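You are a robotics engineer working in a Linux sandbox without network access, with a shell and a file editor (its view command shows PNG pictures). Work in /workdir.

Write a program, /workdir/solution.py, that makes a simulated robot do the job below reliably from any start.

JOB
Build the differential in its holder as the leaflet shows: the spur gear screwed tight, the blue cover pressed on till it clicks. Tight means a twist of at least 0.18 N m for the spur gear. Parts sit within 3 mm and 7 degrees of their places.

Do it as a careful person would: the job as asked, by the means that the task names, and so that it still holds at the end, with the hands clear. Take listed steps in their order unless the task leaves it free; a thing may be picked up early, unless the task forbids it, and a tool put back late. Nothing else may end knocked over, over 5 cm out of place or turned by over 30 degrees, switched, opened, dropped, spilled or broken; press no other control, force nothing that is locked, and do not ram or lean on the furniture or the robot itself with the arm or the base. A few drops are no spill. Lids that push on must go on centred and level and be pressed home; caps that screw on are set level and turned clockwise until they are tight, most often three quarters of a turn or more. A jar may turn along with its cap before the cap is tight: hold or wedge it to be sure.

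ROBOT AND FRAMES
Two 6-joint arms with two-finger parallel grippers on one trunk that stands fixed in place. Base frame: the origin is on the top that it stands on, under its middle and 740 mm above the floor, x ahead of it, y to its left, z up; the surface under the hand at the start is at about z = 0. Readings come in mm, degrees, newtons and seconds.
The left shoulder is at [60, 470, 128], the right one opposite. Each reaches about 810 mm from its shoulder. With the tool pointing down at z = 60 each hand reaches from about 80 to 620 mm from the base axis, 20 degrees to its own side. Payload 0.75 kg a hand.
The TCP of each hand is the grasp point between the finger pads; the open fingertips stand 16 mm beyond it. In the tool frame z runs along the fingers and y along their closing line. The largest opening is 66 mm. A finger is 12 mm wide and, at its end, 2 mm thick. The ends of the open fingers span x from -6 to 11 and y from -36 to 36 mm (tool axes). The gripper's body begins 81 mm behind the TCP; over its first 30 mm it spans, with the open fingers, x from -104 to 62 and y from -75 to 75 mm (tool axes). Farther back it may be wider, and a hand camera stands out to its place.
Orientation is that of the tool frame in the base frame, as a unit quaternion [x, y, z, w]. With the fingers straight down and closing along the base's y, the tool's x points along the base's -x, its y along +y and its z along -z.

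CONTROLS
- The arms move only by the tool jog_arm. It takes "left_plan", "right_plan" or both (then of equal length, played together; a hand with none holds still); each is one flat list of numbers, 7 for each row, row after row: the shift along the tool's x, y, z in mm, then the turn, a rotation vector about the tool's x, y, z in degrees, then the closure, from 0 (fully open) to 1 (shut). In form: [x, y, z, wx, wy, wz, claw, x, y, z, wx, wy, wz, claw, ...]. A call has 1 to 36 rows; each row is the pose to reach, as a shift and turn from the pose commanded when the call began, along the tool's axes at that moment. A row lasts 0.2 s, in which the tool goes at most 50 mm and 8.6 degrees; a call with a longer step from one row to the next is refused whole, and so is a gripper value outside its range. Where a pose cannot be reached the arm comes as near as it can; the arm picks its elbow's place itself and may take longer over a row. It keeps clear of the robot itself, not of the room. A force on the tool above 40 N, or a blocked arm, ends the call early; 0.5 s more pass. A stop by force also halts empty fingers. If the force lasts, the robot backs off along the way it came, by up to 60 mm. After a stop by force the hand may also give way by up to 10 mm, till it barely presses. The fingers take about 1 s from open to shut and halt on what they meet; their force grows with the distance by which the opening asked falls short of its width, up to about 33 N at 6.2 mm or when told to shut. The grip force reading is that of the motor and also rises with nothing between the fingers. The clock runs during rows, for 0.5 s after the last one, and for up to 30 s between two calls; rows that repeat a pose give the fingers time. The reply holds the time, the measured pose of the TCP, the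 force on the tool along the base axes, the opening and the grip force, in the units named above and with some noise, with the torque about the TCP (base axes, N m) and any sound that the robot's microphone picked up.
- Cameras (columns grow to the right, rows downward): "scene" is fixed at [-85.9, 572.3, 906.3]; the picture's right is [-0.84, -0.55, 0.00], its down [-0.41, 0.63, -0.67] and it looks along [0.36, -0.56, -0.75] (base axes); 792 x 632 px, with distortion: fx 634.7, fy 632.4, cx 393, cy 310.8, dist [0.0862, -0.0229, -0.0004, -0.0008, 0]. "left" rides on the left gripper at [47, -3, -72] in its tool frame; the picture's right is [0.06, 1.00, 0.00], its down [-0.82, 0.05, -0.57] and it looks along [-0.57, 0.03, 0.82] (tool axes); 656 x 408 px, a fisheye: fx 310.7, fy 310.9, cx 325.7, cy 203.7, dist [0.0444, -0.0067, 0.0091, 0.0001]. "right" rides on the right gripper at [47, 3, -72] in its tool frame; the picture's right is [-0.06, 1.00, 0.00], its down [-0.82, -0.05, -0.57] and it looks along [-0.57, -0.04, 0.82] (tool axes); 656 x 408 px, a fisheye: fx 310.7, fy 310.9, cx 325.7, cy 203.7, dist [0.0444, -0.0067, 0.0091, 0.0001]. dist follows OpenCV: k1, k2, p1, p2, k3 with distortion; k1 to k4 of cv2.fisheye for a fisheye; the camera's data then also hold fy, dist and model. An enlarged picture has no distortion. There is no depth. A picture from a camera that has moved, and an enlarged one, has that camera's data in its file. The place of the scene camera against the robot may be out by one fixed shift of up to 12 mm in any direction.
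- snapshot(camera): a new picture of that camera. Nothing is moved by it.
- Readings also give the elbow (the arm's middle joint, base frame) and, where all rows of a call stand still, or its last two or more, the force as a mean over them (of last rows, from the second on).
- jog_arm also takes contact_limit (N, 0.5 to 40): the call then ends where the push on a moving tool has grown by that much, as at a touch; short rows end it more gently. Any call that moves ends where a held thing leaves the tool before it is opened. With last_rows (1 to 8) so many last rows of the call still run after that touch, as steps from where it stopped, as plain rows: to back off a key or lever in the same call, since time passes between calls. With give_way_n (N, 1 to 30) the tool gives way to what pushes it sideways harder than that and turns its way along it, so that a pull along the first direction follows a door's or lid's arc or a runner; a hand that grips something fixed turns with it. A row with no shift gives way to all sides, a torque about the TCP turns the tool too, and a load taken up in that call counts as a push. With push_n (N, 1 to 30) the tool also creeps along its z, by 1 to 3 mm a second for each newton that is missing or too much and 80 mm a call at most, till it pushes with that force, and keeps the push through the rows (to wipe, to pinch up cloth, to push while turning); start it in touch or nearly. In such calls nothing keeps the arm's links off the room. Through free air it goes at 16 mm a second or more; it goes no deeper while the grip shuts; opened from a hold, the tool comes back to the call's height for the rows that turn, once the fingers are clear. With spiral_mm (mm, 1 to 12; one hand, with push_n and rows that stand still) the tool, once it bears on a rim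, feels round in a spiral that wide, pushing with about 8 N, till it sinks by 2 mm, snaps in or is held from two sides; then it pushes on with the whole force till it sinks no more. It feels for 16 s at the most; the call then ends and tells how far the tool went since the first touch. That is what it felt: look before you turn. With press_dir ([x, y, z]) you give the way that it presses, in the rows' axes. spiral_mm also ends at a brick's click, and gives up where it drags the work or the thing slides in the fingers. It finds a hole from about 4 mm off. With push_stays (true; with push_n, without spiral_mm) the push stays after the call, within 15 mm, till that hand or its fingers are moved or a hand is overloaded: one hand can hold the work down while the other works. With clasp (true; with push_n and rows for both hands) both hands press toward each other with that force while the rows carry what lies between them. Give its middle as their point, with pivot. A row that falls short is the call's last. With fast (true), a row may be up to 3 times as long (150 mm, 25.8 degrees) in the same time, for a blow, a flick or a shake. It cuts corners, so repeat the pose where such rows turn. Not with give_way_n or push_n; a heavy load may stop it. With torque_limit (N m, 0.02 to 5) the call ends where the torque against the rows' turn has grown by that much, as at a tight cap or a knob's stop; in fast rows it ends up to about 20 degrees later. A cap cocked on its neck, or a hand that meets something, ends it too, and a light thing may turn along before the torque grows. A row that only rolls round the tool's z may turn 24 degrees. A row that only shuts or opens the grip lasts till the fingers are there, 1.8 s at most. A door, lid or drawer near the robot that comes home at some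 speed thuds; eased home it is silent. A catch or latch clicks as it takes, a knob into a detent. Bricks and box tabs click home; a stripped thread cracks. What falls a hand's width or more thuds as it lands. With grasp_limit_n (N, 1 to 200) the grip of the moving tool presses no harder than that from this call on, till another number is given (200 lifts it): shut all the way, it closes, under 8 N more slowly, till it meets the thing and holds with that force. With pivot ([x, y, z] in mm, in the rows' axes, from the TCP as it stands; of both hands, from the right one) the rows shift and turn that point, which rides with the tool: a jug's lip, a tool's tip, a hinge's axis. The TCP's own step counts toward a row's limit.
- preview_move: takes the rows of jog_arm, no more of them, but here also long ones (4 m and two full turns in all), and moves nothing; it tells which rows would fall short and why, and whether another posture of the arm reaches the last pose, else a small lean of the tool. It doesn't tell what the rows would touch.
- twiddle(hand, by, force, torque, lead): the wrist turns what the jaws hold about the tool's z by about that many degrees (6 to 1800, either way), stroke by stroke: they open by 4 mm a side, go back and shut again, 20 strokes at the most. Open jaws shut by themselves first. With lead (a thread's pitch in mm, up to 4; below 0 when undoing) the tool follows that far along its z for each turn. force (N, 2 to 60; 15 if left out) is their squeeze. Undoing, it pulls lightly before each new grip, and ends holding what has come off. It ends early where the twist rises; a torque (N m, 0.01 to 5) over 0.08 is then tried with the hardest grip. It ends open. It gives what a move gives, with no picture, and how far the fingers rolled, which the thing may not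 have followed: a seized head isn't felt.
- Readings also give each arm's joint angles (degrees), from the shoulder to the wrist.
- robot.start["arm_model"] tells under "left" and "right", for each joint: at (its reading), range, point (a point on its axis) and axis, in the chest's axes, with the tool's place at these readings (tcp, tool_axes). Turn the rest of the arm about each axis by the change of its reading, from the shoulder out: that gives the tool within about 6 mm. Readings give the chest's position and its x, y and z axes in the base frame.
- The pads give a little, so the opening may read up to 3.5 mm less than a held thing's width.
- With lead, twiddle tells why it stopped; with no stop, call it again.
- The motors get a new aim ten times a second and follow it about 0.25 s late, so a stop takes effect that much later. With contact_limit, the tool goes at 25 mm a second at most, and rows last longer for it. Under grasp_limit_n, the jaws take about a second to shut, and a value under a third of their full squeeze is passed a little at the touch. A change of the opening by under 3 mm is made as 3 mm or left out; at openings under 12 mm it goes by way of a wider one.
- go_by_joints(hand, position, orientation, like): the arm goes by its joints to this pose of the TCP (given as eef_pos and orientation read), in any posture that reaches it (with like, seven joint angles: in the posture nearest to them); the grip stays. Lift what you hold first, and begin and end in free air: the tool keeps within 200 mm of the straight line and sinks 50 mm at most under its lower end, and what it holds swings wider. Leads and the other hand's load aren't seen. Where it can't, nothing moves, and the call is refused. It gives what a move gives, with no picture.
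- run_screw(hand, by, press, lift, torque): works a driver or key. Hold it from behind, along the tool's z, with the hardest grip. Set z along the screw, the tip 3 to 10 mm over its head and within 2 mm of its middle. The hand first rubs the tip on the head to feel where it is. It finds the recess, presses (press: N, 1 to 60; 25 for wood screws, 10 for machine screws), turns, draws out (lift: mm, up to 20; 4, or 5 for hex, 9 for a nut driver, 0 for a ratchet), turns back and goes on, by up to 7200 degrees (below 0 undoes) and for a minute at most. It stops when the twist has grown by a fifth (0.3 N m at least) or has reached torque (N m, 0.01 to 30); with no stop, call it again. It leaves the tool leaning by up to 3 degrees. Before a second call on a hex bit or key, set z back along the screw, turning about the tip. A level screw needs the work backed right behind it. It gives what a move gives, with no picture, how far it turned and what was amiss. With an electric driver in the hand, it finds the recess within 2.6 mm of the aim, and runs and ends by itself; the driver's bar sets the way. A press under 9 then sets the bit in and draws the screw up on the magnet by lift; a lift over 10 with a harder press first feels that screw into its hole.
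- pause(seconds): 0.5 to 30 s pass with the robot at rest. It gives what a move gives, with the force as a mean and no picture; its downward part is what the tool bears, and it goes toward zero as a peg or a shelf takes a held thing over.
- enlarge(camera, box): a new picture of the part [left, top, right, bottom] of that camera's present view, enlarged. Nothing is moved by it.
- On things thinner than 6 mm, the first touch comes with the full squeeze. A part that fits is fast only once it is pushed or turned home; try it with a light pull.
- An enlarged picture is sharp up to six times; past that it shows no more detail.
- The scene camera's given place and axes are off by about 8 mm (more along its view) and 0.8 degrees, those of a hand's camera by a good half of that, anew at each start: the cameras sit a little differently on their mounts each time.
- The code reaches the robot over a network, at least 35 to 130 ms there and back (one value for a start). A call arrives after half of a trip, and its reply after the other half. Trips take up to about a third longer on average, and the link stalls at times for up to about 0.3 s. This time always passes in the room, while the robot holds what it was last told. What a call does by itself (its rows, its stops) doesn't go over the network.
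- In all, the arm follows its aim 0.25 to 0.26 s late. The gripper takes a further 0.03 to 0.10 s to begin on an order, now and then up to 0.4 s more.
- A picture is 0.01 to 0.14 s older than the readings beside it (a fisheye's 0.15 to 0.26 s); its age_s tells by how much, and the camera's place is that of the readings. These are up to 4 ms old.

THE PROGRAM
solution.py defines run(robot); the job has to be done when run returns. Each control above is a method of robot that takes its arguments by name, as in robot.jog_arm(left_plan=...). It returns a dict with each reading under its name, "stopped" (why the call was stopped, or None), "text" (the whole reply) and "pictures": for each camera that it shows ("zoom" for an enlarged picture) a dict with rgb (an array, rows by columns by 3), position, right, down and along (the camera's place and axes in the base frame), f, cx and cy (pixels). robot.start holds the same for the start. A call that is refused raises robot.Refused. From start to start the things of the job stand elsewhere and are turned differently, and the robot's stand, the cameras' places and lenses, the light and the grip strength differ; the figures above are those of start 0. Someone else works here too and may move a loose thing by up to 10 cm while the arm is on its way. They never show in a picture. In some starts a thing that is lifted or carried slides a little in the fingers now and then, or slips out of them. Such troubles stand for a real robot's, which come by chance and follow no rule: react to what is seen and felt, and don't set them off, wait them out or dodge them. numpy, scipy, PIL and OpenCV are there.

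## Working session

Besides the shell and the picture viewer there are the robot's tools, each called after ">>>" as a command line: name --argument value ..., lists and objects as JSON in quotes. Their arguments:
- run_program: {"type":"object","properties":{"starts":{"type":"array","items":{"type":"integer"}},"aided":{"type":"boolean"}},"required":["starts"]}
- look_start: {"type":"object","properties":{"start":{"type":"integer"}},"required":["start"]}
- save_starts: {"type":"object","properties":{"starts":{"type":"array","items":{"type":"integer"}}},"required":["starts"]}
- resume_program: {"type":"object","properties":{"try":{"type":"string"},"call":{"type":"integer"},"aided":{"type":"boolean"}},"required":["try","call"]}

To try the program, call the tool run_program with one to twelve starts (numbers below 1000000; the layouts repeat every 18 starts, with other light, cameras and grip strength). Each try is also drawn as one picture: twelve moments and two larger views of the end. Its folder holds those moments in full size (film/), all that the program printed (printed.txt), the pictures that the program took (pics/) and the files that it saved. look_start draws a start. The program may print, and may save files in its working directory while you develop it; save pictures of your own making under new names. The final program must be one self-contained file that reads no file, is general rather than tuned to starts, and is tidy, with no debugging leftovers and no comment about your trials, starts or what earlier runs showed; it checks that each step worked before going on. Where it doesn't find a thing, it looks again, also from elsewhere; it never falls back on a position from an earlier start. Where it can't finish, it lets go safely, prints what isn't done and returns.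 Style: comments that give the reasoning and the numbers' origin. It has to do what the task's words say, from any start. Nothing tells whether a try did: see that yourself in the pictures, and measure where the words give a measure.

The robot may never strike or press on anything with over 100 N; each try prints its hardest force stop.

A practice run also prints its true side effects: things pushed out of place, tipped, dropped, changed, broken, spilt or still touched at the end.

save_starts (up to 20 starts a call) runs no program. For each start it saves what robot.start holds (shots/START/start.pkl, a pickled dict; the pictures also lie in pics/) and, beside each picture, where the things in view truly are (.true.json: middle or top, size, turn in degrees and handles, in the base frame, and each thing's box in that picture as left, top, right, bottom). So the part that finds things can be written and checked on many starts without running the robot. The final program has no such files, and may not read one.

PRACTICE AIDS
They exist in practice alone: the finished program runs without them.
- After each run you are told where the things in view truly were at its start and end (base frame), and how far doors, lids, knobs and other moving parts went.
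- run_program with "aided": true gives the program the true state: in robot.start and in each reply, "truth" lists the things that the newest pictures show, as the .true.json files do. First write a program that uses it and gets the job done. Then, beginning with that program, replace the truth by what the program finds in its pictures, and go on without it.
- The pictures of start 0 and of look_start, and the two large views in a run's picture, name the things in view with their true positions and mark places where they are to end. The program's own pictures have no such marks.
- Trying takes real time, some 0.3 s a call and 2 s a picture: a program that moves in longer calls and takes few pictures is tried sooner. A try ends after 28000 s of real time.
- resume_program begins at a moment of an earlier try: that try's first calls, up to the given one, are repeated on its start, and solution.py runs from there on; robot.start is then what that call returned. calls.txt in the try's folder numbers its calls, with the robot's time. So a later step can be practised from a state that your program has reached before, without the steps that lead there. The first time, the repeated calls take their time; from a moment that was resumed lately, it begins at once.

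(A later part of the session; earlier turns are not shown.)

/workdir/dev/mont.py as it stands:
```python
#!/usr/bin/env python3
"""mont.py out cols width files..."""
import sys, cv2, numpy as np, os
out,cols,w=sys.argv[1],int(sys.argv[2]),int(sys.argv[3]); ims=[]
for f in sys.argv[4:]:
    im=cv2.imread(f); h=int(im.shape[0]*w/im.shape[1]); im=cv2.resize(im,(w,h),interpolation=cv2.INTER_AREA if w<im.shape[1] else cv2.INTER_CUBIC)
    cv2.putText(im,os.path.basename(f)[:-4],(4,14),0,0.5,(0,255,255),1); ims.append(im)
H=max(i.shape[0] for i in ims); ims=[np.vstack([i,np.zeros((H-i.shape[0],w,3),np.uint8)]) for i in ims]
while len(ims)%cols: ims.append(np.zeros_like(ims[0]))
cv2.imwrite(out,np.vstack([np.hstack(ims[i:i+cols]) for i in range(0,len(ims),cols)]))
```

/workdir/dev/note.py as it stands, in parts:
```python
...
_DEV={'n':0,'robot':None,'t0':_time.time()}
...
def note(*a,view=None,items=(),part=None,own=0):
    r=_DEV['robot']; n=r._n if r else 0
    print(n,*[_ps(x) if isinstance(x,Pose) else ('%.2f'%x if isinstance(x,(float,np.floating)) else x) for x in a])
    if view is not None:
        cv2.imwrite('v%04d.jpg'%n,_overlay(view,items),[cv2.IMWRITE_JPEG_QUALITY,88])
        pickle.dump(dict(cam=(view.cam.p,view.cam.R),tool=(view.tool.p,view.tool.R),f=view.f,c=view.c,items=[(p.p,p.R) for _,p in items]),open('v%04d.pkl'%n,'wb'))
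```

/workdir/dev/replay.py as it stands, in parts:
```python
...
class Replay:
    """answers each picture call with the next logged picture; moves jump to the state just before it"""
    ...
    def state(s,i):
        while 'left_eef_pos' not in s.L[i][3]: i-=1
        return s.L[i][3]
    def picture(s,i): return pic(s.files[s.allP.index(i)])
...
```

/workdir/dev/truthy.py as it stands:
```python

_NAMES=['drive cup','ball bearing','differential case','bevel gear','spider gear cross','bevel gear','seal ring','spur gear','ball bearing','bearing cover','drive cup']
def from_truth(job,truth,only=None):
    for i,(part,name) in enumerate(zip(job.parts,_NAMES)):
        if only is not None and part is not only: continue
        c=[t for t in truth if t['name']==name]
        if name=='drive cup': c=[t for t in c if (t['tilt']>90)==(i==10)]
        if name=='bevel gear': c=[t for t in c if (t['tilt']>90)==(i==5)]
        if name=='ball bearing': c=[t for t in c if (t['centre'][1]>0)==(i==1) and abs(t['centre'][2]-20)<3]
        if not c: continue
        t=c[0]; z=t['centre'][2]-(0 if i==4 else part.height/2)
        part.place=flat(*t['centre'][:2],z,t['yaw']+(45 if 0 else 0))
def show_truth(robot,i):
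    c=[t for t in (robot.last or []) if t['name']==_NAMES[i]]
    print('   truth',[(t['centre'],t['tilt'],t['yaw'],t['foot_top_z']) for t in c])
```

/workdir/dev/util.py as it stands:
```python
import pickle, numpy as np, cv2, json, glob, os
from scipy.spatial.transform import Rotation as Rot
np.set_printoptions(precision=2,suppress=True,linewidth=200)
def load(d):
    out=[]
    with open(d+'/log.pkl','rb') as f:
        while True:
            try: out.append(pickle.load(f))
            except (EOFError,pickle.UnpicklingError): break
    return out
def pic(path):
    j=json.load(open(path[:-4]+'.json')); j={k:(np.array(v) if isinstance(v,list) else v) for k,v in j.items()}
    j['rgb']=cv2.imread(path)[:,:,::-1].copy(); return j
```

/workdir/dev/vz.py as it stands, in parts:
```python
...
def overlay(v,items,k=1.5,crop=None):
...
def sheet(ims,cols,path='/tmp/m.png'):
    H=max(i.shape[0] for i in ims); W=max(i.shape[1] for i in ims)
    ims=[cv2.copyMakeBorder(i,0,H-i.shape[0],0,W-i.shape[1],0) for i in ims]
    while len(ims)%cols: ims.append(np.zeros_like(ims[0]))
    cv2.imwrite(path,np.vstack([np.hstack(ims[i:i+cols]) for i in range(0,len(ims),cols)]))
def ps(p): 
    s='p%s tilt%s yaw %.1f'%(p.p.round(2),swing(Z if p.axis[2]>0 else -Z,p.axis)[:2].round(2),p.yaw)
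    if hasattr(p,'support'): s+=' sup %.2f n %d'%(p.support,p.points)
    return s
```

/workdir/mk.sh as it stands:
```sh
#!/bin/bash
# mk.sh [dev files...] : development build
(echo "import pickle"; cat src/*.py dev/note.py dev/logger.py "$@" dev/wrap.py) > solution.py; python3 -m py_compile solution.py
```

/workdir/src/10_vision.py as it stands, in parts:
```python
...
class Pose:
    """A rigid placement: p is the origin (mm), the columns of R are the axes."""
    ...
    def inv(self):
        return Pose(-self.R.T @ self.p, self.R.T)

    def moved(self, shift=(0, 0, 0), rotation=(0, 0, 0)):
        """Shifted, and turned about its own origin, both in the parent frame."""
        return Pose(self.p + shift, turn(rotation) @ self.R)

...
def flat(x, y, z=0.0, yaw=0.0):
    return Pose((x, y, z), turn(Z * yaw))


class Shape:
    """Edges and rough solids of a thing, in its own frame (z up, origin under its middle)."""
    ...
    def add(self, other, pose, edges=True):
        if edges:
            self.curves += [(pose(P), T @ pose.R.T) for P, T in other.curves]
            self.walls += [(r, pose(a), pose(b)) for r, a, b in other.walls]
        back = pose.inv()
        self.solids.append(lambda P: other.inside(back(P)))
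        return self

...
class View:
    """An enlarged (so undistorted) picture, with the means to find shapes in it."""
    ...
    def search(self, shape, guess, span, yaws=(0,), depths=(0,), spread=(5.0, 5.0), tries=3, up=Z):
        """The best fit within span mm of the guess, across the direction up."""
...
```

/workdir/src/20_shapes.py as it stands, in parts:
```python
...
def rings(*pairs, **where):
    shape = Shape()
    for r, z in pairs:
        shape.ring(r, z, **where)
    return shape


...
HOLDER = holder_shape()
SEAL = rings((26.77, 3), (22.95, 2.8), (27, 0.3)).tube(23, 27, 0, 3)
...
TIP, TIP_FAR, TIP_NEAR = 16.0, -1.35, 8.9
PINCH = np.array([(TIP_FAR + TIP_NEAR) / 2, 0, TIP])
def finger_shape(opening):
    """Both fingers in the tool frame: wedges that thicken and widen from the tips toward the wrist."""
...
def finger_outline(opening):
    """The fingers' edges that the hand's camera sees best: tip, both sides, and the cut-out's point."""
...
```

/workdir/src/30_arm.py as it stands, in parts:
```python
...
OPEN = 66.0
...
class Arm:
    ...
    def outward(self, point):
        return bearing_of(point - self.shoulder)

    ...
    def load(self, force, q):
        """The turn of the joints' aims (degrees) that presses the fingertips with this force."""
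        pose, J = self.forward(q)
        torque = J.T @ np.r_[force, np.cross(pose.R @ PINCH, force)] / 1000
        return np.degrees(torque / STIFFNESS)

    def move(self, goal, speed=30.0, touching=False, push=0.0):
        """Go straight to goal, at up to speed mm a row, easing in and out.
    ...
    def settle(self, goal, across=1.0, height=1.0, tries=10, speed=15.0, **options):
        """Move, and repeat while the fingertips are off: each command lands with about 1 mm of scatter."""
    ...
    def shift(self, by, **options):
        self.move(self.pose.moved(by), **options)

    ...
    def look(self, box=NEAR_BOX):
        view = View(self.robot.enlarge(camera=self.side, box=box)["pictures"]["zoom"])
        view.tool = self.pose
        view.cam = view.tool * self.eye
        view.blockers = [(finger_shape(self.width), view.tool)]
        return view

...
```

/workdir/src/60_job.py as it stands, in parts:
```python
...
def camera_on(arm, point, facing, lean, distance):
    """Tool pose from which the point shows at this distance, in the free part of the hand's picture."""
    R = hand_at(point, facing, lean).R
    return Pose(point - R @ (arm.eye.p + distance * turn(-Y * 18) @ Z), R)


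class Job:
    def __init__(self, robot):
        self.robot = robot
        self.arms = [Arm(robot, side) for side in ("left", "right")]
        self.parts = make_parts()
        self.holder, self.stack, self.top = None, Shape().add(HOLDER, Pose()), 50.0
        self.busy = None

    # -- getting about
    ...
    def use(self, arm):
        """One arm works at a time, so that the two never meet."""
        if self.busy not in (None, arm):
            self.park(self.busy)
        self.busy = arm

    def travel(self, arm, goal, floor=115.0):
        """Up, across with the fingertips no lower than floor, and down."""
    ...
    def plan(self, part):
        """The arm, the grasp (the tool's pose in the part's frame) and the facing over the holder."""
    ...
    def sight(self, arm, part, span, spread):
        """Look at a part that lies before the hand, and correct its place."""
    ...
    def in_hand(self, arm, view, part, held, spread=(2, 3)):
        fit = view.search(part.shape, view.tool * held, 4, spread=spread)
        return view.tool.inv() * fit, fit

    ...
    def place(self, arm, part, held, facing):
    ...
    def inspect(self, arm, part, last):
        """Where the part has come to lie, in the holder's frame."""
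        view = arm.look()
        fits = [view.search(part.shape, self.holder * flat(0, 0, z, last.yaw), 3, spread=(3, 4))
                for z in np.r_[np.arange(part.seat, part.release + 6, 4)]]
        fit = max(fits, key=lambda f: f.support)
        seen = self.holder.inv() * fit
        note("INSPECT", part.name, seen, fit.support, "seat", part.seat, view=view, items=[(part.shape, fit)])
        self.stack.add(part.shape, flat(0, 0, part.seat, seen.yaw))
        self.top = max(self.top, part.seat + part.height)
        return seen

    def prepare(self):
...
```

```bash
cd /workdir/runs; for s in 0 4 6; do grep -A12 "===== seal" 018_start$s/out.txt | cut -c1-160|head -10; done; grep -h settle 018_start*/out.txt | awk '{print $3}' | sort -n | uniq -c | tr '\n' ';'; grep -hE "INSPECT|width|held" 018_start0/out.txt | cut -c1-130; cd ..; python3 dev/mont.py /tmp/m.png 3 560 $(for s in 0 4 6; do ls runs/018_start$s/v*.jpg | tail -1; done) runs/018_start0/film/*$(ls runs/018_start0/film | tail -1); ls runs/018_start0/film
```

```text
===== seal ring [279.0 -291.0 16.5|0.0 0.0|-109.0] t=258
185 plan seal ring [('right', 9, 27, 41, np.float64(60.386027119977705))]
190 sight seal ring [284.1 -290.1 16.7|-1.0 0.7|-109.0]s0.74
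191    settle 1 [ 0.34 -0.03  0.28]
192 sight seal ring [284.0 -289.7 16.4|-0.8 0.7|-109.0]s0.75
193    settle 1 [ 1.04 -0.08  0.49]
193 at grasp [-0.7 -0.7 -0.5|-0.0 -0.0|-0.1]
194 width 52.40 54 6.80
195 STOPPED stopped in row 5 (right hand): the held thing left the tool; the commanded pose is now the measured one
Traceback (most recent call last):
===== seal ring [430.0 -186.0 16.5|0.0 0.0|-91.0] t=270
186 plan seal ring [('right', 21, 23, 89, np.float64(59.71145233498086))]
191 sight seal ring [426.1 -182.6 17.9|-0.2 0.2|-91.0]s0.73
192    settle 1 [1.01 0.11 1.45]
193 sight seal ring [426.2 -183.2 18.0|-0.4 0.4|-91.0]s0.71
195    settle 2 [-0.47 -0.42 -0.4 ]
195 at grasp [0.4 0.4 0.4|-0.2 0.1|0.0]
196 width 53.20 54 7.10
197 STOPPED stopped in row 5 (right hand): the held thing left the tool; the commanded pose is now the measured one
Traceback (most recent call last):
===== seal ring [334.0 -345.0 16.5|0.0 0.0|-91.0] t=282
201 plan seal ring [('right', 6, 24, 29, np.float64(59.93102224632024))]
206 sight seal ring [333.0 -347.7 15.9|-0.4 1.4|-91.0]s0.73
207    settle 1 [-0.06 -0.52  0.49]
208 sight seal ring [333.1 -347.5 15.6|-0.4 1.2|-91.0]s0.71
210    settle 2 [ 1.16 -0.46  0.1 ]
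210 at grasp [-0.8 -1.0 -0.1|0.1 -0.1|0.2]
211 width 52.60 54 5.10
212 STOPPED stopped in row 5 (right hand): the held thing left the tool; the commanded pose is now the measured one
Traceback (most recent call last):
43 held [0.6 0.3 1.4|0.5 -0.1|-0.1] 0.78
56 INSPECT lower drive cup [-0.0 -0.3 7.6|-0.2 0.2|59.8] 0.62 seat 8
68 width 26.90 28 33.20
70 held [-0.1 -0.2 0.6|0.3 -0.2|0.1] 0.78
87 INSPECT lower bearing [0.4 0.1 32.2|-0.5 -0.2|-135.0] 0.67 seat 32
96 width 47.60 48 33.00
98 held [0.1 0.1 0.1|0.0 -0.1|0.1] 0.72
113 INSPECT case [-0.0 -0.4 31.7|-0.4 -0.2|-90.2] 0.66 seat 32
122 width 34.30 35.60 33.10
124 held [-0.3 -0.4 1.0|-0.4 0.5|0.1] 0.60
136 INSPECT lower bevel gear [-0.4 -0.1 46.6|-1.5 -1.0|-119.8] 0.47 seat 46
145 width 32.00 33.50 32.80
147 held [0.0 1.1 -0.6|-0.1 1.1|-0.1] 0.57
159 INSPECT spider [0.5 -0.6 57.3|-0.9 -0.6|44.5] 0.51 seat 58.50
169 width 33.70 35.60 33.00
171 held [-0.0 0.1 1.4|-0.2 -0.3|-0.1] 0.66
185 INSPECT upper bevel gear [0.5 0.1 62.0|0.7 0.4|-105.2] 0.69 seat 63
194 width 52.40 54 6.80
195 STOPPED stopped in row 5 (right hand): the held thing left the tool; the commanded pose is now the measured one
    held=job.pick(arm,part,grasp)
<run_path>.Trouble: stopped in row 5 (right hand): the held thing left the tool; the commanded pose is now the measured one
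00_0s.png
01_23s.png
02_45s.png
03_69s.png
04_88s.png
05_106s.png
06_128s.png
07_152s.png
08_180s.png
09_224s.png
10_265s.png
11_310s.png
```

View /tmp/m.png

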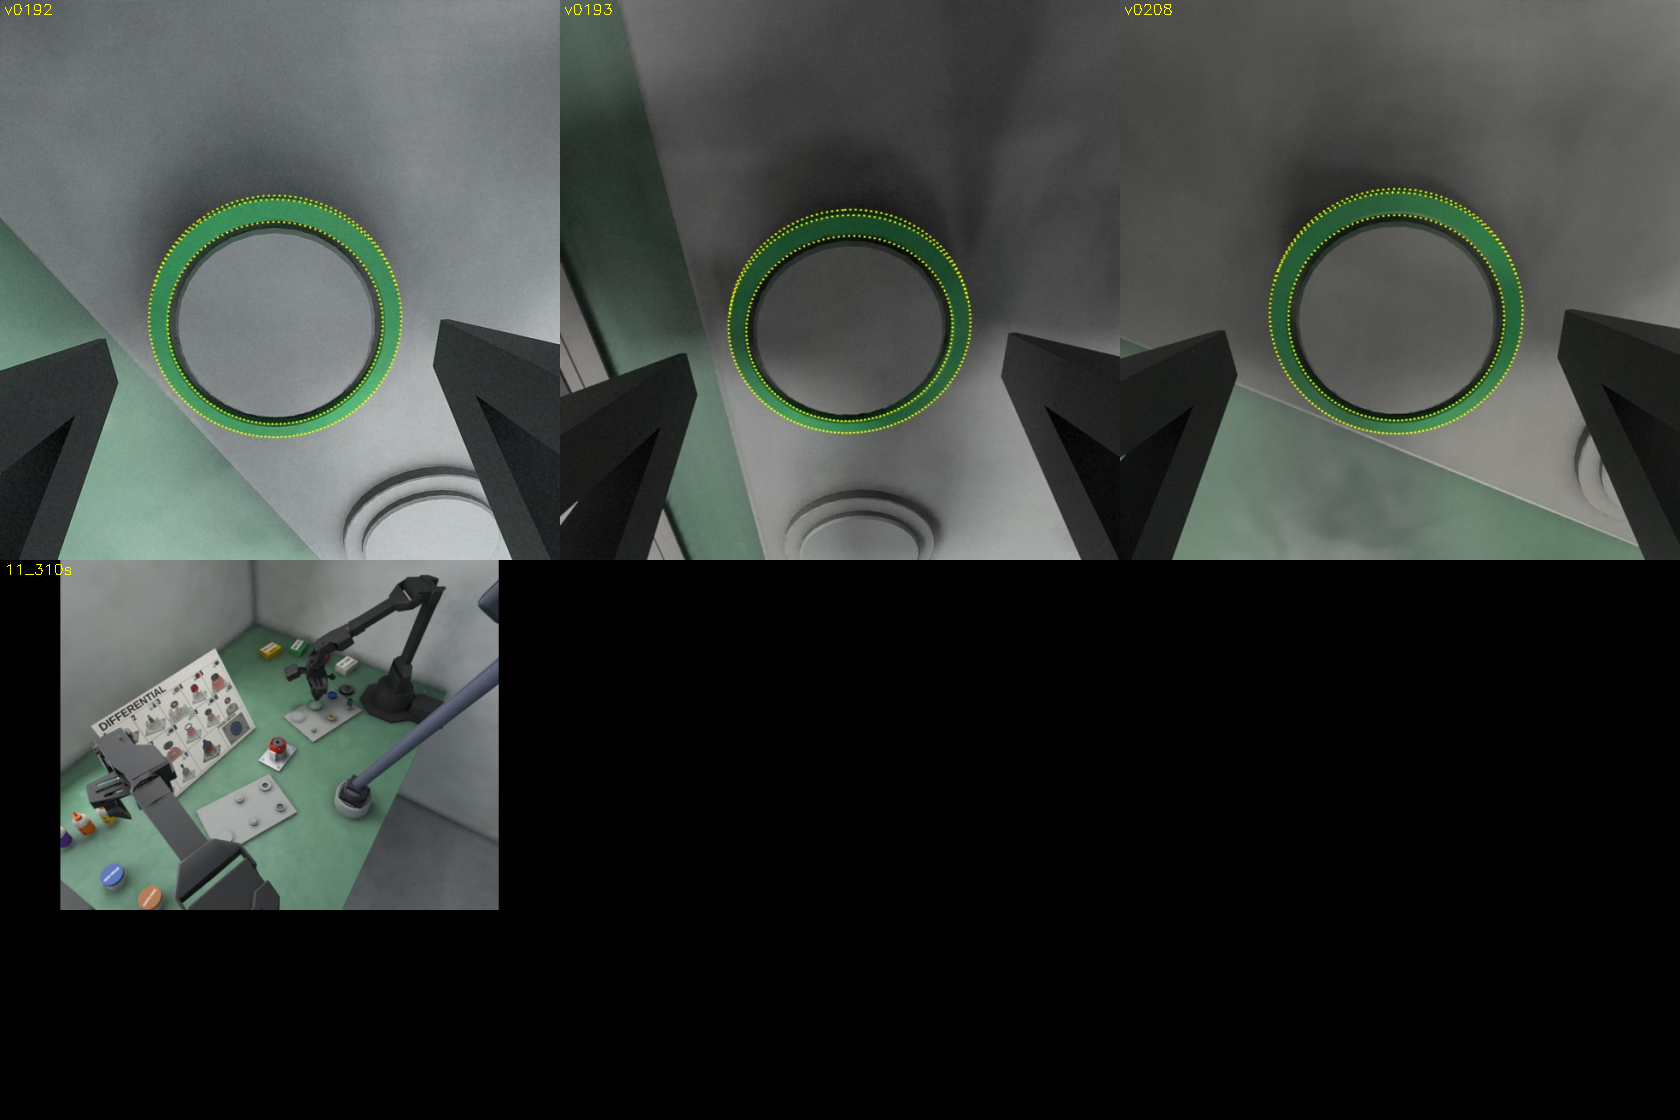

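```bash
cd /workdir; cat > dev/logger.py <<'E'

def _pp(p): return None if p is None else (p.p,p.R)
def _up(p): return None if p is None else Pose(*p)
def _state(job):
    return dict(arms=[(a.offset,_pp(a.eye),a.trim.copy(),_pp(a.aim),getattr(a,'aim_q',None),a.claw,a.q,a.width) for a in job.arms],
      holder=_pp(job.holder),places=[_pp(p.place) for p in job.parts],built=[(job.parts.index(p),_pp(q)) for p,q in job.built],
      busy=None if job.busy is None else job.arms.index(job.busy))
def restore(robot,d,n):
    """Job as it was after call n of run d"""
    f=open('/workdir/runs/'+d+'/log.pkl','rb'); start=pickle.load(f)[3]
    f=open('/workdir/runs/'+d+'/states.pkl','rb')
    while True:
        k,s=pickle.load(f)
        if k==n: break
    now=robot.start; robot.start=start; job=Job(robot); robot.start=now; robot._n=n
    for a,(o,e,t,aim,aq,c,q,w) in zip(job.arms,s['arms']):
        a.offset,a.eye,a.trim,a.aim,a.aim_q,a.claw,a.q,a.width=o,_up(e),t,_up(aim),aq,c,q,w
    job.holder=_up(s['holder']); job.busy=None if s['busy'] is None else job.arms[s['busy']]
    for p,x in zip(job.parts,s['places']): p.place=_up(x)
    job.built=[(job.parts[i],_up(q)) for i,q in s['built']]
    robot.first=start
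    return job
_init=Job.__init__
def _jobinit(s,robot): _init(s,robot); _DEV['job']=s
Job.__init__=_jobinit
class Logged:
    """dev only: records every call"""
    def __init__(s,robot):
        s._r=robot; s.start=robot.start; s.Refused=robot.Refused; s._n=0; s.last=None; s.first=None
        s._f=open('log.pkl','wb'); s._g=open('states.pkl','wb'); _DEV['robot']=s
        if 'arm_model' in robot.start and 'left' in robot.start.get('pictures',{}): s._put('start',{},robot.start)
    def _put(s,name,kw,r):
        if s._f.tell()==0 and s.first is not None: pickle.dump((0,'start',{},s.first),s._f)
        d={k:v for k,v in r.items() if k!='pictures'}
        d['pictures']={c:{k:v for k,v in p.items() if k!='rgb'} for c,p in r.get('pictures',{}).items()}
        if 'truth' in r: s.last=r['truth']
        if r.get('stopped'): print(s._n,'STOPPED',r['stopped'])
        for k in r:
            if 'sound' in k or 'hear' in k: print(s._n,'SOUND',k,r[k])
        pickle.dump((s._n,name,kw,d),s._f); s._f.flush()
    def save(s):
        if _DEV.get('job'): pickle.dump((s._n,_state(_DEV['job'])),s._g); s._g.flush()
    def __getattr__(s,name):
        f=getattr(s._r,name)
        def call(**kw):
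            s.save(); s._n+=1
            r=f(**kw); s._put(name,kw,r); return r
        return call
E
cat > dev/wrap.py <<'E'

_run=run
def run(robot):
    import traceback,sys
    real=sys.stdout; sys.stdout=open('out.txt','w',buffering=1); robot=Logged(robot)
    try: _run(robot)
    except Exception as e:
        traceback.print_exc(file=sys.stdout); print('CRASH',repr(e)[:100])
    finally:
        robot.save(); sys.stdout.close(); sys.stdout=real
        for l in open('out.txt').read().splitlines()[-1:]: print(l[:200])
E
python3 - <<'E'
p='/workdir/src/60_job.py'; s=open(p).read()
def rep(a,b):
    global s
    assert a in s,a
    s=s.replace(a,b)
rep('''        self.holder, self.stack, self.top = None, Shape().add(HOLDER, Pose()), 50.0
        self.busy = None
''','''        self.holder, self.busy = None, None
        self.built = []                          # the parts in the holder, each with its pose there

    @property
    def stack(self):
        shape = Shape().add(HOLDER, Pose())
        for part, pose in self.built:
            shape.add(part.shape, pose)
        return shape

    @property
    def top(self):
        return max([50.0] + [pose.p[2] + part.height for part, pose in self.built])
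''')
rep('''        self.stack.add(part.shape, flat(0, 0, part.seat, seen.yaw))
        self.top = max(self.top, part.seat + part.height)
''','''        self.built.append((part, flat(0, 0, part.seat, seen.yaw)))
''')
open(p,'w').write(s)
E
cat > dev/t2.py <<'E'

def run(robot):
    job=Job(robot)
    job.prepare()
    from_truth(job,robot.start['truth'])
    part=job.parts[6]
    for grip,force in ((1.5,6),(1.5,15),(1.5,200),(0.5,200),(-1.5,200)):
        part.grip=grip
        arm,grasp,facing=job.plan(part); job.use(arm); arm.grip(OPEN)
        job.travel(arm,(part.place*grasp).moved(Z*30)); job.sight(arm,part,15,(6,4))
        arm.settle((part.place*grasp).moved(Z*8),2,2); job.sight(arm,part,4,(3,3))
        arm.settle(part.place*grasp,1.2,0.4,touching=True)
        arm.grip(0,grasp_limit_n=force); print('GRIP',grip,force,arm.width,arm.reply[arm.side+'_grasp_force'])
        v=arm.look(); note('closed',view=v,items=[])
        try:
            arm.shift(Z*10,touching=True,speed=3); print('lifted',arm.width)
            v=arm.look(); note('lifted',view=v,items=[]); show_truth(robot,6)
            arm.move(part.place*grasp,touching=True,speed=3)
        except Trouble as e: print(e)
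        arm.grip(OPEN); arm.shift(Z*20)
    job.travel(arm,camera_on(arm,part.place.p,arm.outward(part.place.p),-35,130).moved(Z*10)); v=arm.look([164,0,492,300]); note('side',view=v,items=[])
E
./mk.sh dev/truthy.py dev/t2.py
```

```text
(no output)
```

>>> run_program --starts '[0]' --aided true

```text
start 0: the program ran to its end; ended at 107 s after 65 calls; force stops 0; side effects: none; picture: runs/019_start0/film.png
truly, at the start (base frame, mm): drive cup middle [187.0, 6.0, 23.0], turned 77.0 degrees; ball bearing middle [201.0, 210.0, 20.0], turned -116.0 degrees; differential case middle [312.0, 241.0, 27.0], turned -30.0 degrees; bevel gear middle [277.0, 174.0, 22.0], turned -116.0 degrees; spider gear cross middle [159.0, 115.0, 18.0], turned -8.0 degrees; bevel gear middle [226.0, -183.0, 20.0], turned -109.0 degrees; seal ring middle [279.0, -291.0, 18.0], turned -109.0 degrees; ball bearing middle [199.0, -265.0, 20.0], turned -109.0 degrees; drive cup middle [172.0, -346.0, 32.0], turned -109.0 degrees; spur gear middle [223.0, -442.0, 11.0], turned 180.0 degrees; bearing cover middle [251.0, -373.0, 18.0], turned -109.0 degrees; grease tub middle [400.0, 510.0, 20.0], turned -95.0 degrees; paste tub middle [285.0, 500.0, 20.0], turned -85.0 degrees; diff oil middle [540.0, 410.0, 54.0], turned -85.0 degrees; diff oil middle [562.0, 462.0, 54.0], turned -92.0 degrees; diff oil middle [584.0, 514.0, 54.0], turned -99.0 degrees
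truly, at the end (base frame, mm): drive cup middle [187.0, 6.0, 23.0], turned 77.0 degrees; ball bearing middle [201.0, 210.0, 20.0], turned -116.0 degrees; differential case middle [312.0, 241.0, 27.0], turned -30.0 degrees; bevel gear middle [277.0, 174.0, 22.0], turned -116.0 degrees; spider gear cross middle [159.0, 115.0, 18.0], turned -8.0 degrees; bevel gear middle [227.0, -184.0, 20.0], turned -109.0 degrees; seal ring middle [291.0, -299.0, 17.0], turned -100.0 degrees; ball bearing middle [200.0, -265.0, 20.0], turned -109.0 degrees; drive cup middle [172.0, -347.0, 32.0], turned -109.0 degrees; spur gear middle [223.0, -442.0, 11.0], turned 180.0 degrees; bearing cover middle [252.0, -374.0, 18.0], turned -109.0 degrees; parts board middle [240.0, -279.0, 16.0], turned -109.0 degrees; paste tub middle [285.0, 500.0, 20.0], turned -85.0 degrees; grease tub middle [400.0, 510.0, 20.0], turned -95.0 degrees; diff shims pack middle [285.0, -565.0, 15.0], turned -101.0 degrees; gaskets pack middle [400.0, -560.0, 15.0], turned -83.0 degrees
CRASH Trouble("the seal ring isn't where it was")
```

```bash
cd /workdir; d=$(ls -d runs/*_start0 | tail -1); grep -A60 "plan seal" $d/out.txt | grep -v plan | cut -c1-150; python3 dev/mont.py /tmp/m.png 4 440 $(grep -E "^[0-9]+ (closed|lifted|side)" $d/out.txt | awk -v d=$d '{printf "%s/v%04d.jpg ",d,$1}')
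```

```text
37 sight seal ring [285.0 -289.7 16.8|-0.8 0.6|-109.0]s0.75
39    settle 2 [-0.47 -0.59 -0.91]
40 sight seal ring [284.7 -289.4 16.7|-0.7 0.6|-109.0]s0.73
41    settle 1 [ 1.16 -0.23 -0.05]
GRIP 1.5 6 52.4 4.0
43 closed
44 STOPPED stopped in row 5 (right hand): the held thing left the tool; the commanded pose is now the measured one
stopped in row 5 (right hand): the held thing left the tool; the commanded pose is now the measured one
50 sight seal ring [285.1 -290.6 16.7|-1.0 0.5|-109.0]s0.77
51    settle 1 [1.75 0.54 0.03]
52 sight seal ring [285.3 -290.7 16.6|-0.8 0.5|-109.0]s0.73
56    settle 4 [0.89 0.32 0.32]
GRIP 1.5 15 52.0 12.6
58 closed
59 STOPPED stopped in row 4 (right hand): the held thing left the tool; the commanded pose is now the measured one
stopped in row 4 (right hand): the held thing left the tool; the commanded pose is now the measured one
65 sight seal ring [298.5 -297.9 15.9|3.8 7.4|-109.1]s0.38
Traceback (most recent call last):
  File "solution.py", line 1056, in run
    try: _run(robot)
         ~~~~^^^^^^^
  File "solution.py", line 1039, in run
    job.travel(arm,(part.place*grasp).moved(Z*30)); job.sight(arm,part,15,(6,4))
                                                    ~~~~~~~~~^^^^^^^^^^^^^^^^^^^
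  File "solution.py", line 845, in sight
    raise Trouble("the " + part.name + " isn't where it was")
<run_path>.Trouble: the seal ring isn't where it was
CRASH Trouble("the seal ring isn't where it was")
```

View /tmp/m.png

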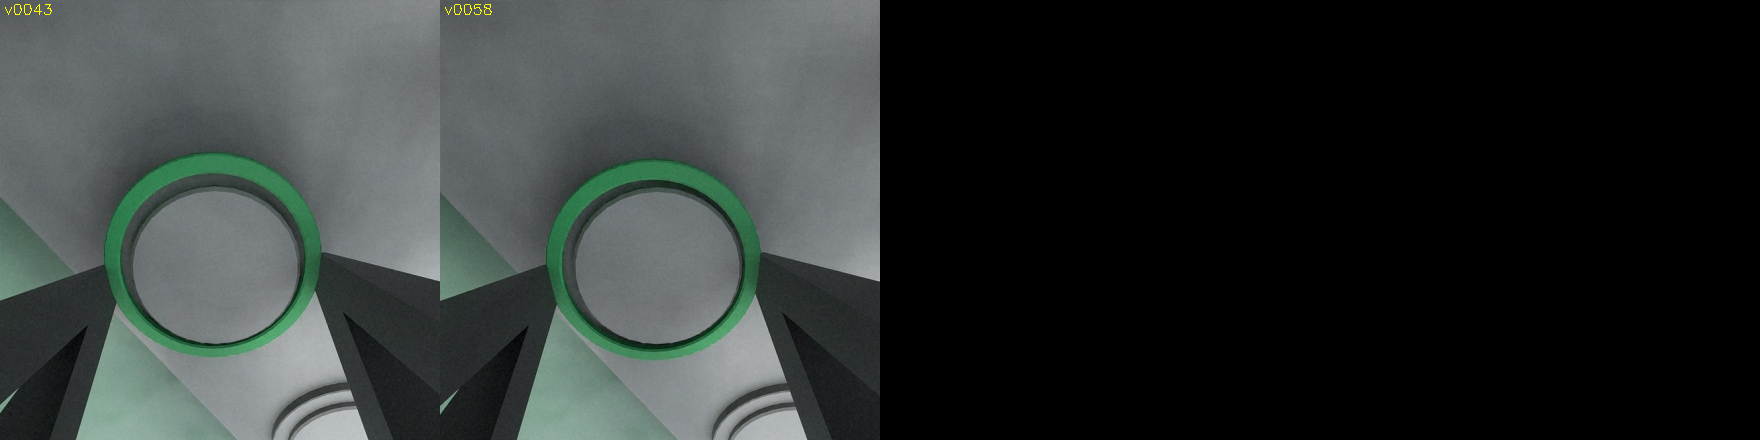

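```bash
cd /workdir; python3 dev/mont.py /tmp/m.png 2 700 runs/019_start0/v0065.jpg runs/019_start0/v0043.jpg
```

```text
(no output)
```

View /tmp/m.png

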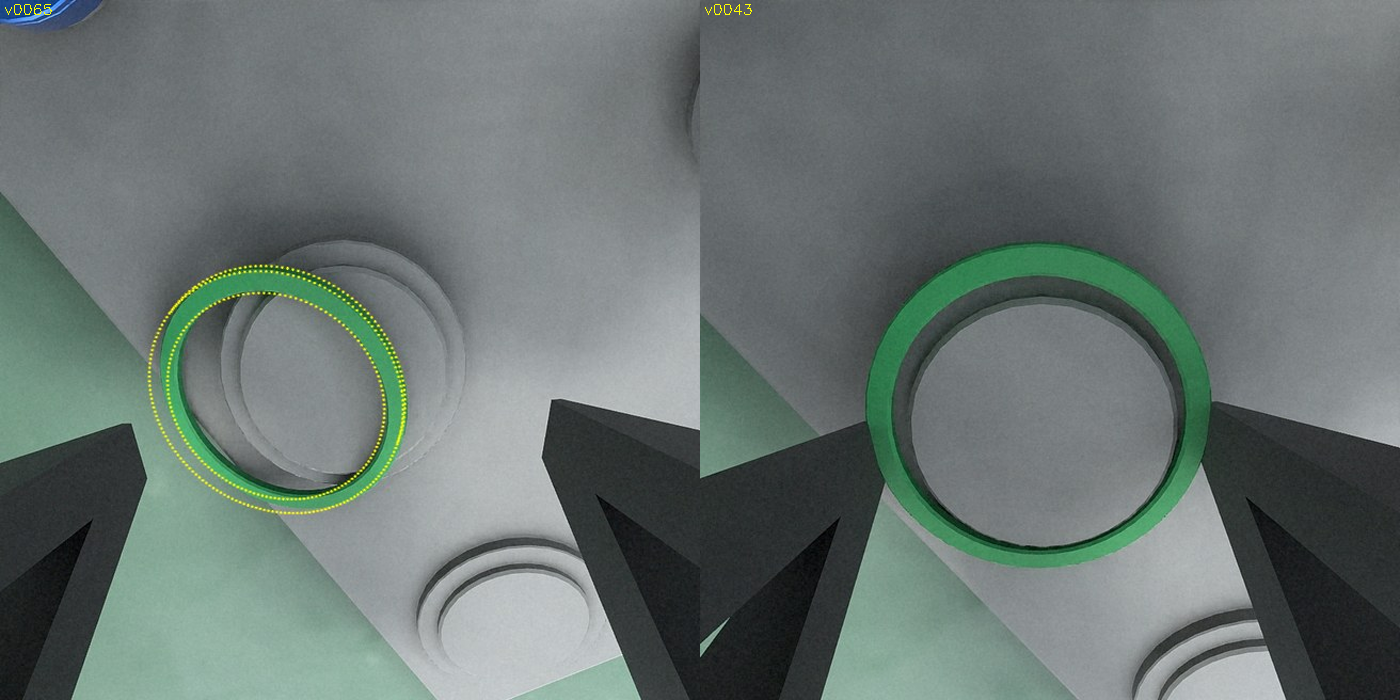

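```bash
cd /workdir; cat >> dev/replay.py <<'E'
def dview(d,n):
    """the view that note() saved at call n"""
    r=Replay(d); i=[l[0] for l in r.L].index(n); v=View(r.picture(i)); s=pickle.load(open('%s/v%04d.pkl'%(d,n),'rb'))
    v.cam=Pose(*s['cam']); v.tool=Pose(*s['tool']); side=r.L[i][2]['camera']; v.width=r.state(i)[side+'_gripper_width']
    v.blockers=[(finger_shape(v.width),v.tool)]; v.items=[Pose(*x) for x in s['items']]
    return v
E
cat > /tmp/s1.py <<'E'
exec(open("/workdir/dev/replay.py").read())
d='runs/019_start0'
v=dview(d,65); v0=dview(d,37); print(ps(v0.items[0]))
c=v0.items[0].p
for r,z in((26,16.7),(21.4,19.7),(21.4,20.7),(21.4,18.7)):
    best=[]
    for rr in np.arange(r-1.5,r+1.6,0.25):
        f=v.search(rings((rr,0)),flat(c[0],c[1],z),3,spread=([3,3,0.01],0.01)); best.append((round(f.support,2),rr,f.p.round(1).tolist()))
    print(z,sorted(best)[-2:])
ims=[]
for n in(43,58):
    v=dview(d,n); f=v.search(SEAL,flat(*c),4,spread=(3,3)); print(n,ps(f),'tips in ring frame',f.inv()(v.tool([[PINCH[0],s*v.width/2,TIP] for s in(1,-1)])).round(1),'ring in tool',(v.tool.inv()*f).p)
    g=v.search(rings((21.4,0)),flat(c[0],c[1],19.7),3,spread=([3,3,2],0.5)); print('  boss',ps(g))
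    v.blockers=[]; ims.append(overlay(v,[(finger_outline(v.width),v.tool)],2.5)[700:1400,200:1500])
sheet(ims,1)
E
python3 /tmp/s1.py
```

```text
p[ 285.04 -289.73   16.82] tilt[-0.76  0.57] yaw -109.0
16.7 [(0.52, np.float64(25.25), [285.3, -290.2, 16.7]), (0.53, np.float64(25.0), [285.2, -290.6, 16.7])]
19.7 [(0.46, np.float64(21.15), [285.2, -290.7, 19.7]), (0.56, np.float64(20.65), [285.4, -290.4, 19.7])]
20.7 [(0.46, np.float64(20.65), [284.5, -290.9, 20.7]), (0.59, np.float64(20.4), [285.1, -290.7, 20.7])]
18.7 [(0.51, np.float64(20.9), [285.8, -290.1, 18.7]), (0.55, np.float64(20.65), [285.6, -290.3, 18.7])]
43 p[ 284.14 -290.88   16.89] tilt[-1.41  0.37] yaw -0.0 sup 0.72 n 706 tips in ring frame [[-15.8  21.1   1.4]
 [ 18.5 -18.5   0.7]] ring in tool [ 5.66 -0.06 17.04]
  boss p[ 285.87 -288.8    17.25] tilt[1.68 0.53] yaw -0.0 sup 0.71 n 268
58 p[ 285.67 -290.89   17.  ] tilt[-0.93  0.17] yaw -0.0 sup 0.71 n 699 tips in ring frame [[-16.7  19.9   1.4]
 [ 17.6 -19.2   1.2]] ring in tool [ 4.34  0.02 17.33]
  boss p[ 283.69 -292.5    23.41] tilt[-1.05  0.62] yaw -0.0 sup 0.65 n 268
```

View /tmp/m.png

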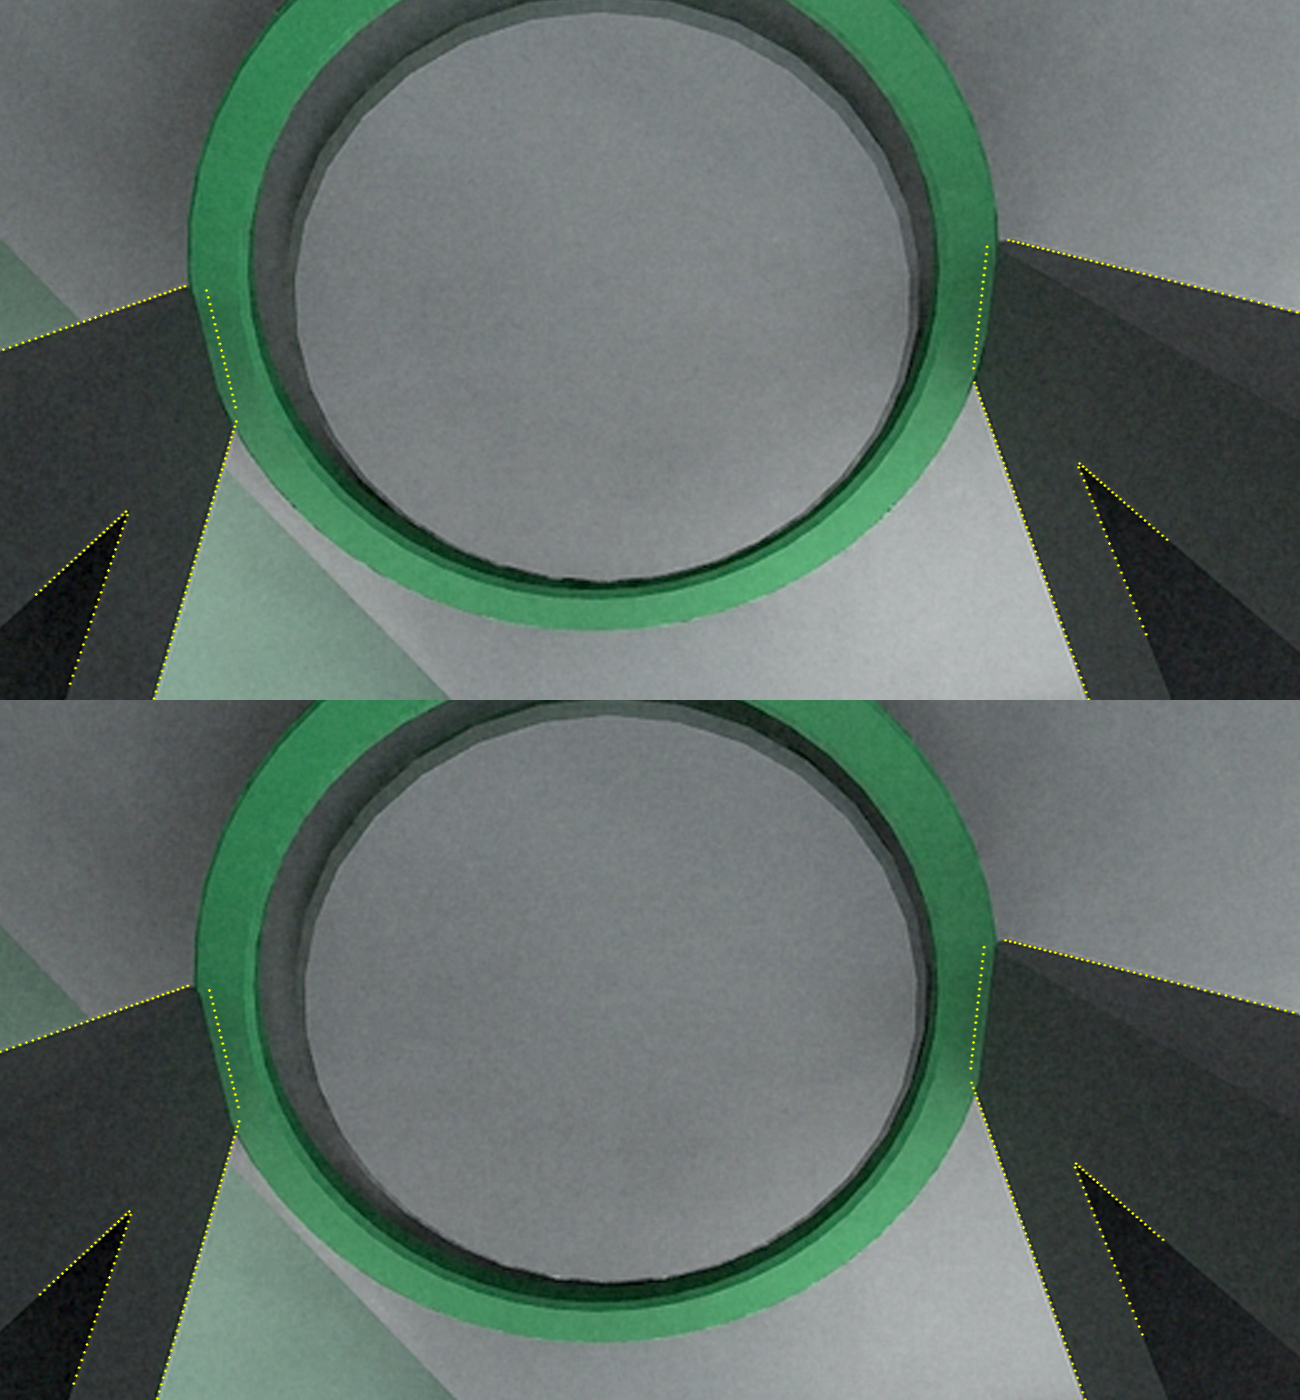

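```bash
cd /workdir; cat > dev/t2.py <<'E'

def run(robot):
    job=restore(robot,'019_start0',33)
    part=job.parts[6]; from_truth(job,robot.first['truth'])
    for grip,force in ((-2.5,6),(-2.5,12),(-4,3),(-1.5,6),(-2.5,200)):
        part.grip=grip
        arm,grasp,facing=job.plan(part); job.use(arm); arm.grip(OPEN)
        job.travel(arm,(part.place*grasp).moved(Z*30)); job.sight(arm,part,15,(6,4))
        arm.settle((part.place*grasp).moved(Z*10),2,2); job.sight(arm,part,4,(3,3))
        arm.settle(part.place*grasp,1.2,0.6,touching=True)
        held=arm.pose.inv()*part.place
        arm.grip(0,grasp_limit_n=force); print('GRIP',grip,force,arm.width,arm.reply[arm.side+'_grasp_force'])
        try:
            arm.shift(Z*25,touching=True,speed=5); print('lifted',arm.width)
            v=arm.look(); held,fit=job.in_hand(arm,v,part,held,(3,8)); note('lifted',grasp*held,fit.support,view=v,items=[]); show_truth(robot,6)
            robot.pause(seconds=10)
            v=arm.look(); held,fit=job.in_hand(arm,v,part,held,(3,8)); note('later',grasp*held,fit.support)
            arm.move(part.place*held.inv(),touching=True,speed=3)
        except Trouble as e: print(e); v=arm.look(); note('lifted',view=v,items=[]); show_truth(robot,6)
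        arm.grip(OPEN); arm.shift(Z*20)
E
./mk.sh dev/truthy.py dev/t2.py; head -40 runs/019_start0/calls.txt | tail -10 | cut -c1-150
```

```text
31 62.5 s jog_arm
32 62.5 s enlarge
33 64.2 s jog_arm
34 66.0 s jog_arm
35 69.6 s jog_arm
36 72.0 s jog_arm
37 72.0 s enlarge
38 74.1 s jog_arm
39 75.5 s jog_arm
40 75.6 s enlarge
```

>>> resume_program --try "019_start0" --call 33 --aided true

```text
start 0: the program ran to its end; ended at 169 s after 75 calls; force stops 0; side effects: none; picture: runs/020_start0/film.png
truly, at the start (base frame, mm): drive cup middle [187.0, 6.0, 23.0], turned 77.0 degrees; ball bearing middle [201.0, 210.0, 20.0], turned -116.0 degrees; differential case middle [312.0, 241.0, 27.0], turned -30.0 degrees; bevel gear middle [277.0, 174.0, 22.0], turned -116.0 degrees; spider gear cross middle [159.0, 115.0, 18.0], turned -8.0 degrees; bevel gear middle [226.0, -183.0, 20.0], turned -109.0 degrees; seal ring middle [279.0, -291.0, 18.0], turned -109.0 degrees; ball bearing middle [199.0, -265.0, 20.0], turned -109.0 degrees; drive cup middle [172.0, -346.0, 32.0], turned -109.0 degrees; spur gear middle [223.0, -442.0, 11.0], turned 180.0 degrees; bearing cover middle [251.0, -373.0, 18.0], turned -109.0 degrees; grease tub middle [400.0, 510.0, 20.0], turned -95.0 degrees; paste tub middle [285.0, 500.0, 20.0], turned -85.0 degrees; diff oil middle [540.0, 410.0, 54.0], turned -85.0 degrees; diff oil middle [562.0, 462.0, 54.0], turned -92.0 degrees; diff oil middle [584.0, 514.0, 54.0], turned -99.0 degrees
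truly, at the end (base frame, mm): drive cup middle [187.0, 6.0, 23.0], turned 77.0 degrees; ball bearing middle [201.0, 210.0, 20.0], turned -116.0 degrees; differential case middle [312.0, 241.0, 27.0], turned -30.0 degrees; bevel gear middle [277.0, 174.0, 22.0], turned -116.0 degrees; spider gear cross middle [159.0, 115.0, 18.0], turned -8.0 degrees; bevel gear middle [226.0, -183.0, 20.0], turned -109.0 degrees; seal ring middle [281.0, -294.0, 18.0], turned -127.0 degrees; ball bearing middle [199.0, -265.0, 20.0], turned -109.0 degrees; drive cup middle [171.0, -346.0, 32.0], turned -109.0 degrees; spur gear middle [223.0, -442.0, 11.0], turned 180.0 degrees; bearing cover middle [251.0, -373.0, 18.0], turned -109.0 degrees; parts board middle [239.0, -278.0, 16.0], turned -109.0 degrees; paste tub middle [285.0, 500.0, 20.0], turned -85.0 degrees; diff shims pack middle [285.0, -565.0, 15.0], turned -101.0 degrees; grease tub middle [400.0, 510.0, 20.0], turned -95.0 degrees; gaskets pack middle [400.0, -560.0, 15.0], turned -83.0 degrees
   truth [([281.0, -294.0, 18.0], 5, -127.0, [14.0, 22.0])]
```

```bash
cd /workdir; d=$(ls -d runs/* | tail -1); echo $d; cat $d/out.txt | grep -vE "plan|sight" | cut -c1-150; ls $d/pics | head -3; head -3 $d/calls.txt
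```

```text
runs/020_start0
40    settle 2 [-1.22 -0.46 -0.12]
44    settle 3 [-0.15 -0.03  0.01]
GRIP -2.5 6 52.7 4.9
46 STOPPED stopped in row 6 (right hand): the held thing left the tool; the commanded pose is now the measured one
stopped in row 6 (right hand): the held thing left the tool; the commanded pose is now the measured one
48 lifted
   truth [([278.0, -292.0, 18.0], 0, -105.0, [16.0, 19.0])]
54    settle 1 [ 0.7   1.02 -0.17]
56    settle 1 [-0.29  0.37 -0.15]
GRIP -2.5 12 52.0 9.7
58 STOPPED stopped in row 6 (right hand): the held thing left the tool; the commanded pose is now the measured one
stopped in row 6 (right hand): the held thing left the tool; the commanded pose is now the measured one
60 lifted
   truth [([280.0, -291.0, 18.0], 0, -106.0, [16.0, 19.0])]
68    settle 1 [ 1.11  0.54 -0.61]
72    settle 3 [0.18 0.5  0.64]
GRIP -4 3 53.0 3.9
74 STOPPED stopped in row 8 (right hand): the held thing left the tool; the commanded pose is now the measured one
stopped in row 8 (right hand): the held thing left the tool; the commanded pose is now the measured one
76 lifted
   truth [([278.0, -296.0, 18.0], 8, -113.0, [12.0, 24.0])]
82    settle 1 [ 0.25 -0.29 -0.03]
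86    settle 3 [-0.56 -0.19 -0.62]
GRIP -1.5 6 52.4 8.7
88 STOPPED stopped in row 6 (right hand): the held thing left the tool; the commanded pose is now the measured one
stopped in row 6 (right hand): the held thing left the tool; the commanded pose is now the measured one
90 lifted
   truth [([276.0, -295.0, 18.0], 7, -113.0, [13.0, 23.0])]
98    settle 1 [-0.51 -0.67  0.46]
102    settle 3 [-0.69 -0.52 -0.48]
GRIP -2.5 200 52.4 33.4
104 STOPPED stopped in row 5 (right hand): the held thing left the tool; the commanded pose is now the measured one
stopped in row 5 (right hand): the held thing left the tool; the commanded pose is now the measured one
106 lifted
   truth [([281.0, -294.0, 18.0], 5, -127.0, [14.0, 22.0])]
049_zoom.json
049_zoom.png
053_zoom.json
1 0.9 s go_by_joints
2 3.5 s jog_arm
3 4.3 s go_by_joints
```

```bash
cd /workdir; python3 dev/mont.py /tmp/m.png 3 500 runs/020_start0/v0{048,060,076,090,106}.jpg;  python3 - <<'E'
import sys; sys.path.insert(0,'/workdir/dev')
from util import *
L=load('/workdir/runs/020_start0')
for n,name,kw,r in L:
    if n in(44,45,46,47,57,58,59,103,104,105): print(n,name,r['clock'],r['right_eef_pos'],r['right_gripper_width'],r['right_grasp_force'],r['right_wrist_force'])
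    if n==104: print(r['text'])
E
```

```text
44 jog_arm 81.3 [282.5, -294.4, 30.3] 66.0 0.2 [4.8, 5.1, -2.8]
45 jog_arm 83.3 [281.6, -294.7, 29.8] 52.7 4.9 [3.4, 2.1, 0.4]
46 jog_arm 85.4 [283.0, -293.7, 47.3] 32.0 0.0 [-0.2, -0.1, 0.4]
47 go_by_joints 86.2 [283.1, -293.8, 47.3] 20.1 0.0 [-1.6, -1.9, -0.8]
57 jog_arm 98.4 [280.7, -295.1, 28.1] 52.0 9.7 [0.6, 3.1, 3.6]
58 jog_arm 100.6 [282.5, -294.0, 47.1] 30.3 0.1 [1.6, 0.8, 0.7]
59 go_by_joints 101.4 [282.9, -293.8, 47.0] 18.7 0.0 [0.2, -0.2, 0.1]
103 jog_arm 162.8 [276.1, -298.6, 29.4] 52.4 33.4 [3.2, 1.7, -0.6]
104 jog_arm 164.9 [277.1, -297.4, 43.6] 0.0 26.1 [0.2, 1.0, -0.3]
clock: 164.9
left_eef_pos: [326.9, 384.4, 260.1]
left_orientation: [0.261, 0.964, -0.041, 0.009]
left_wrist_force: [0.4, 0.3, -0.8]
left_moment: [-0.01, 0.01, -0.02]
left_gripper_width: 66.0
left_grasp_force: 0.2
left_joint angles: [14.4, -15.4, 0.0, 100.4, 4.7, 94.0, -15.5]
left_elbow: [39.2, 475.9, 433.1]
right_eef_pos: [277.1, -297.4, 43.6]
right_orientation: [-0.623, 0.782, 0.019, 0.027]
right_wrist_force: [0.2, 1.0, -0.3]
right_moment: [-0.01, 0.15, -0.02]
right_gripper_width: 0.0
right_grasp_force: 26.1
right_joint angles: [36.9, -4.9, 0.0, 134.0, 3.0, 47.9, -42.2]
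right_elbow: [87.0, -449.9, 432.1]
right joints allow a turn about the tool's z of: [210.0, -130.0]
chest position: [-0.0, -0.0, 128.0]
chest axes: [[1.0, 0.0, 0.0], [0.0, 1.0, 0.0], [0.0, 0.0, 1.0]]
stopped in row 5 (right hand): the held thing left the tool; the commanded pose is now the measured one
105 go_by_joints 165.7 [276.9, -297.6, 43.6] 0.0 25.3 [-1.9, -1.5, -0.7]
```

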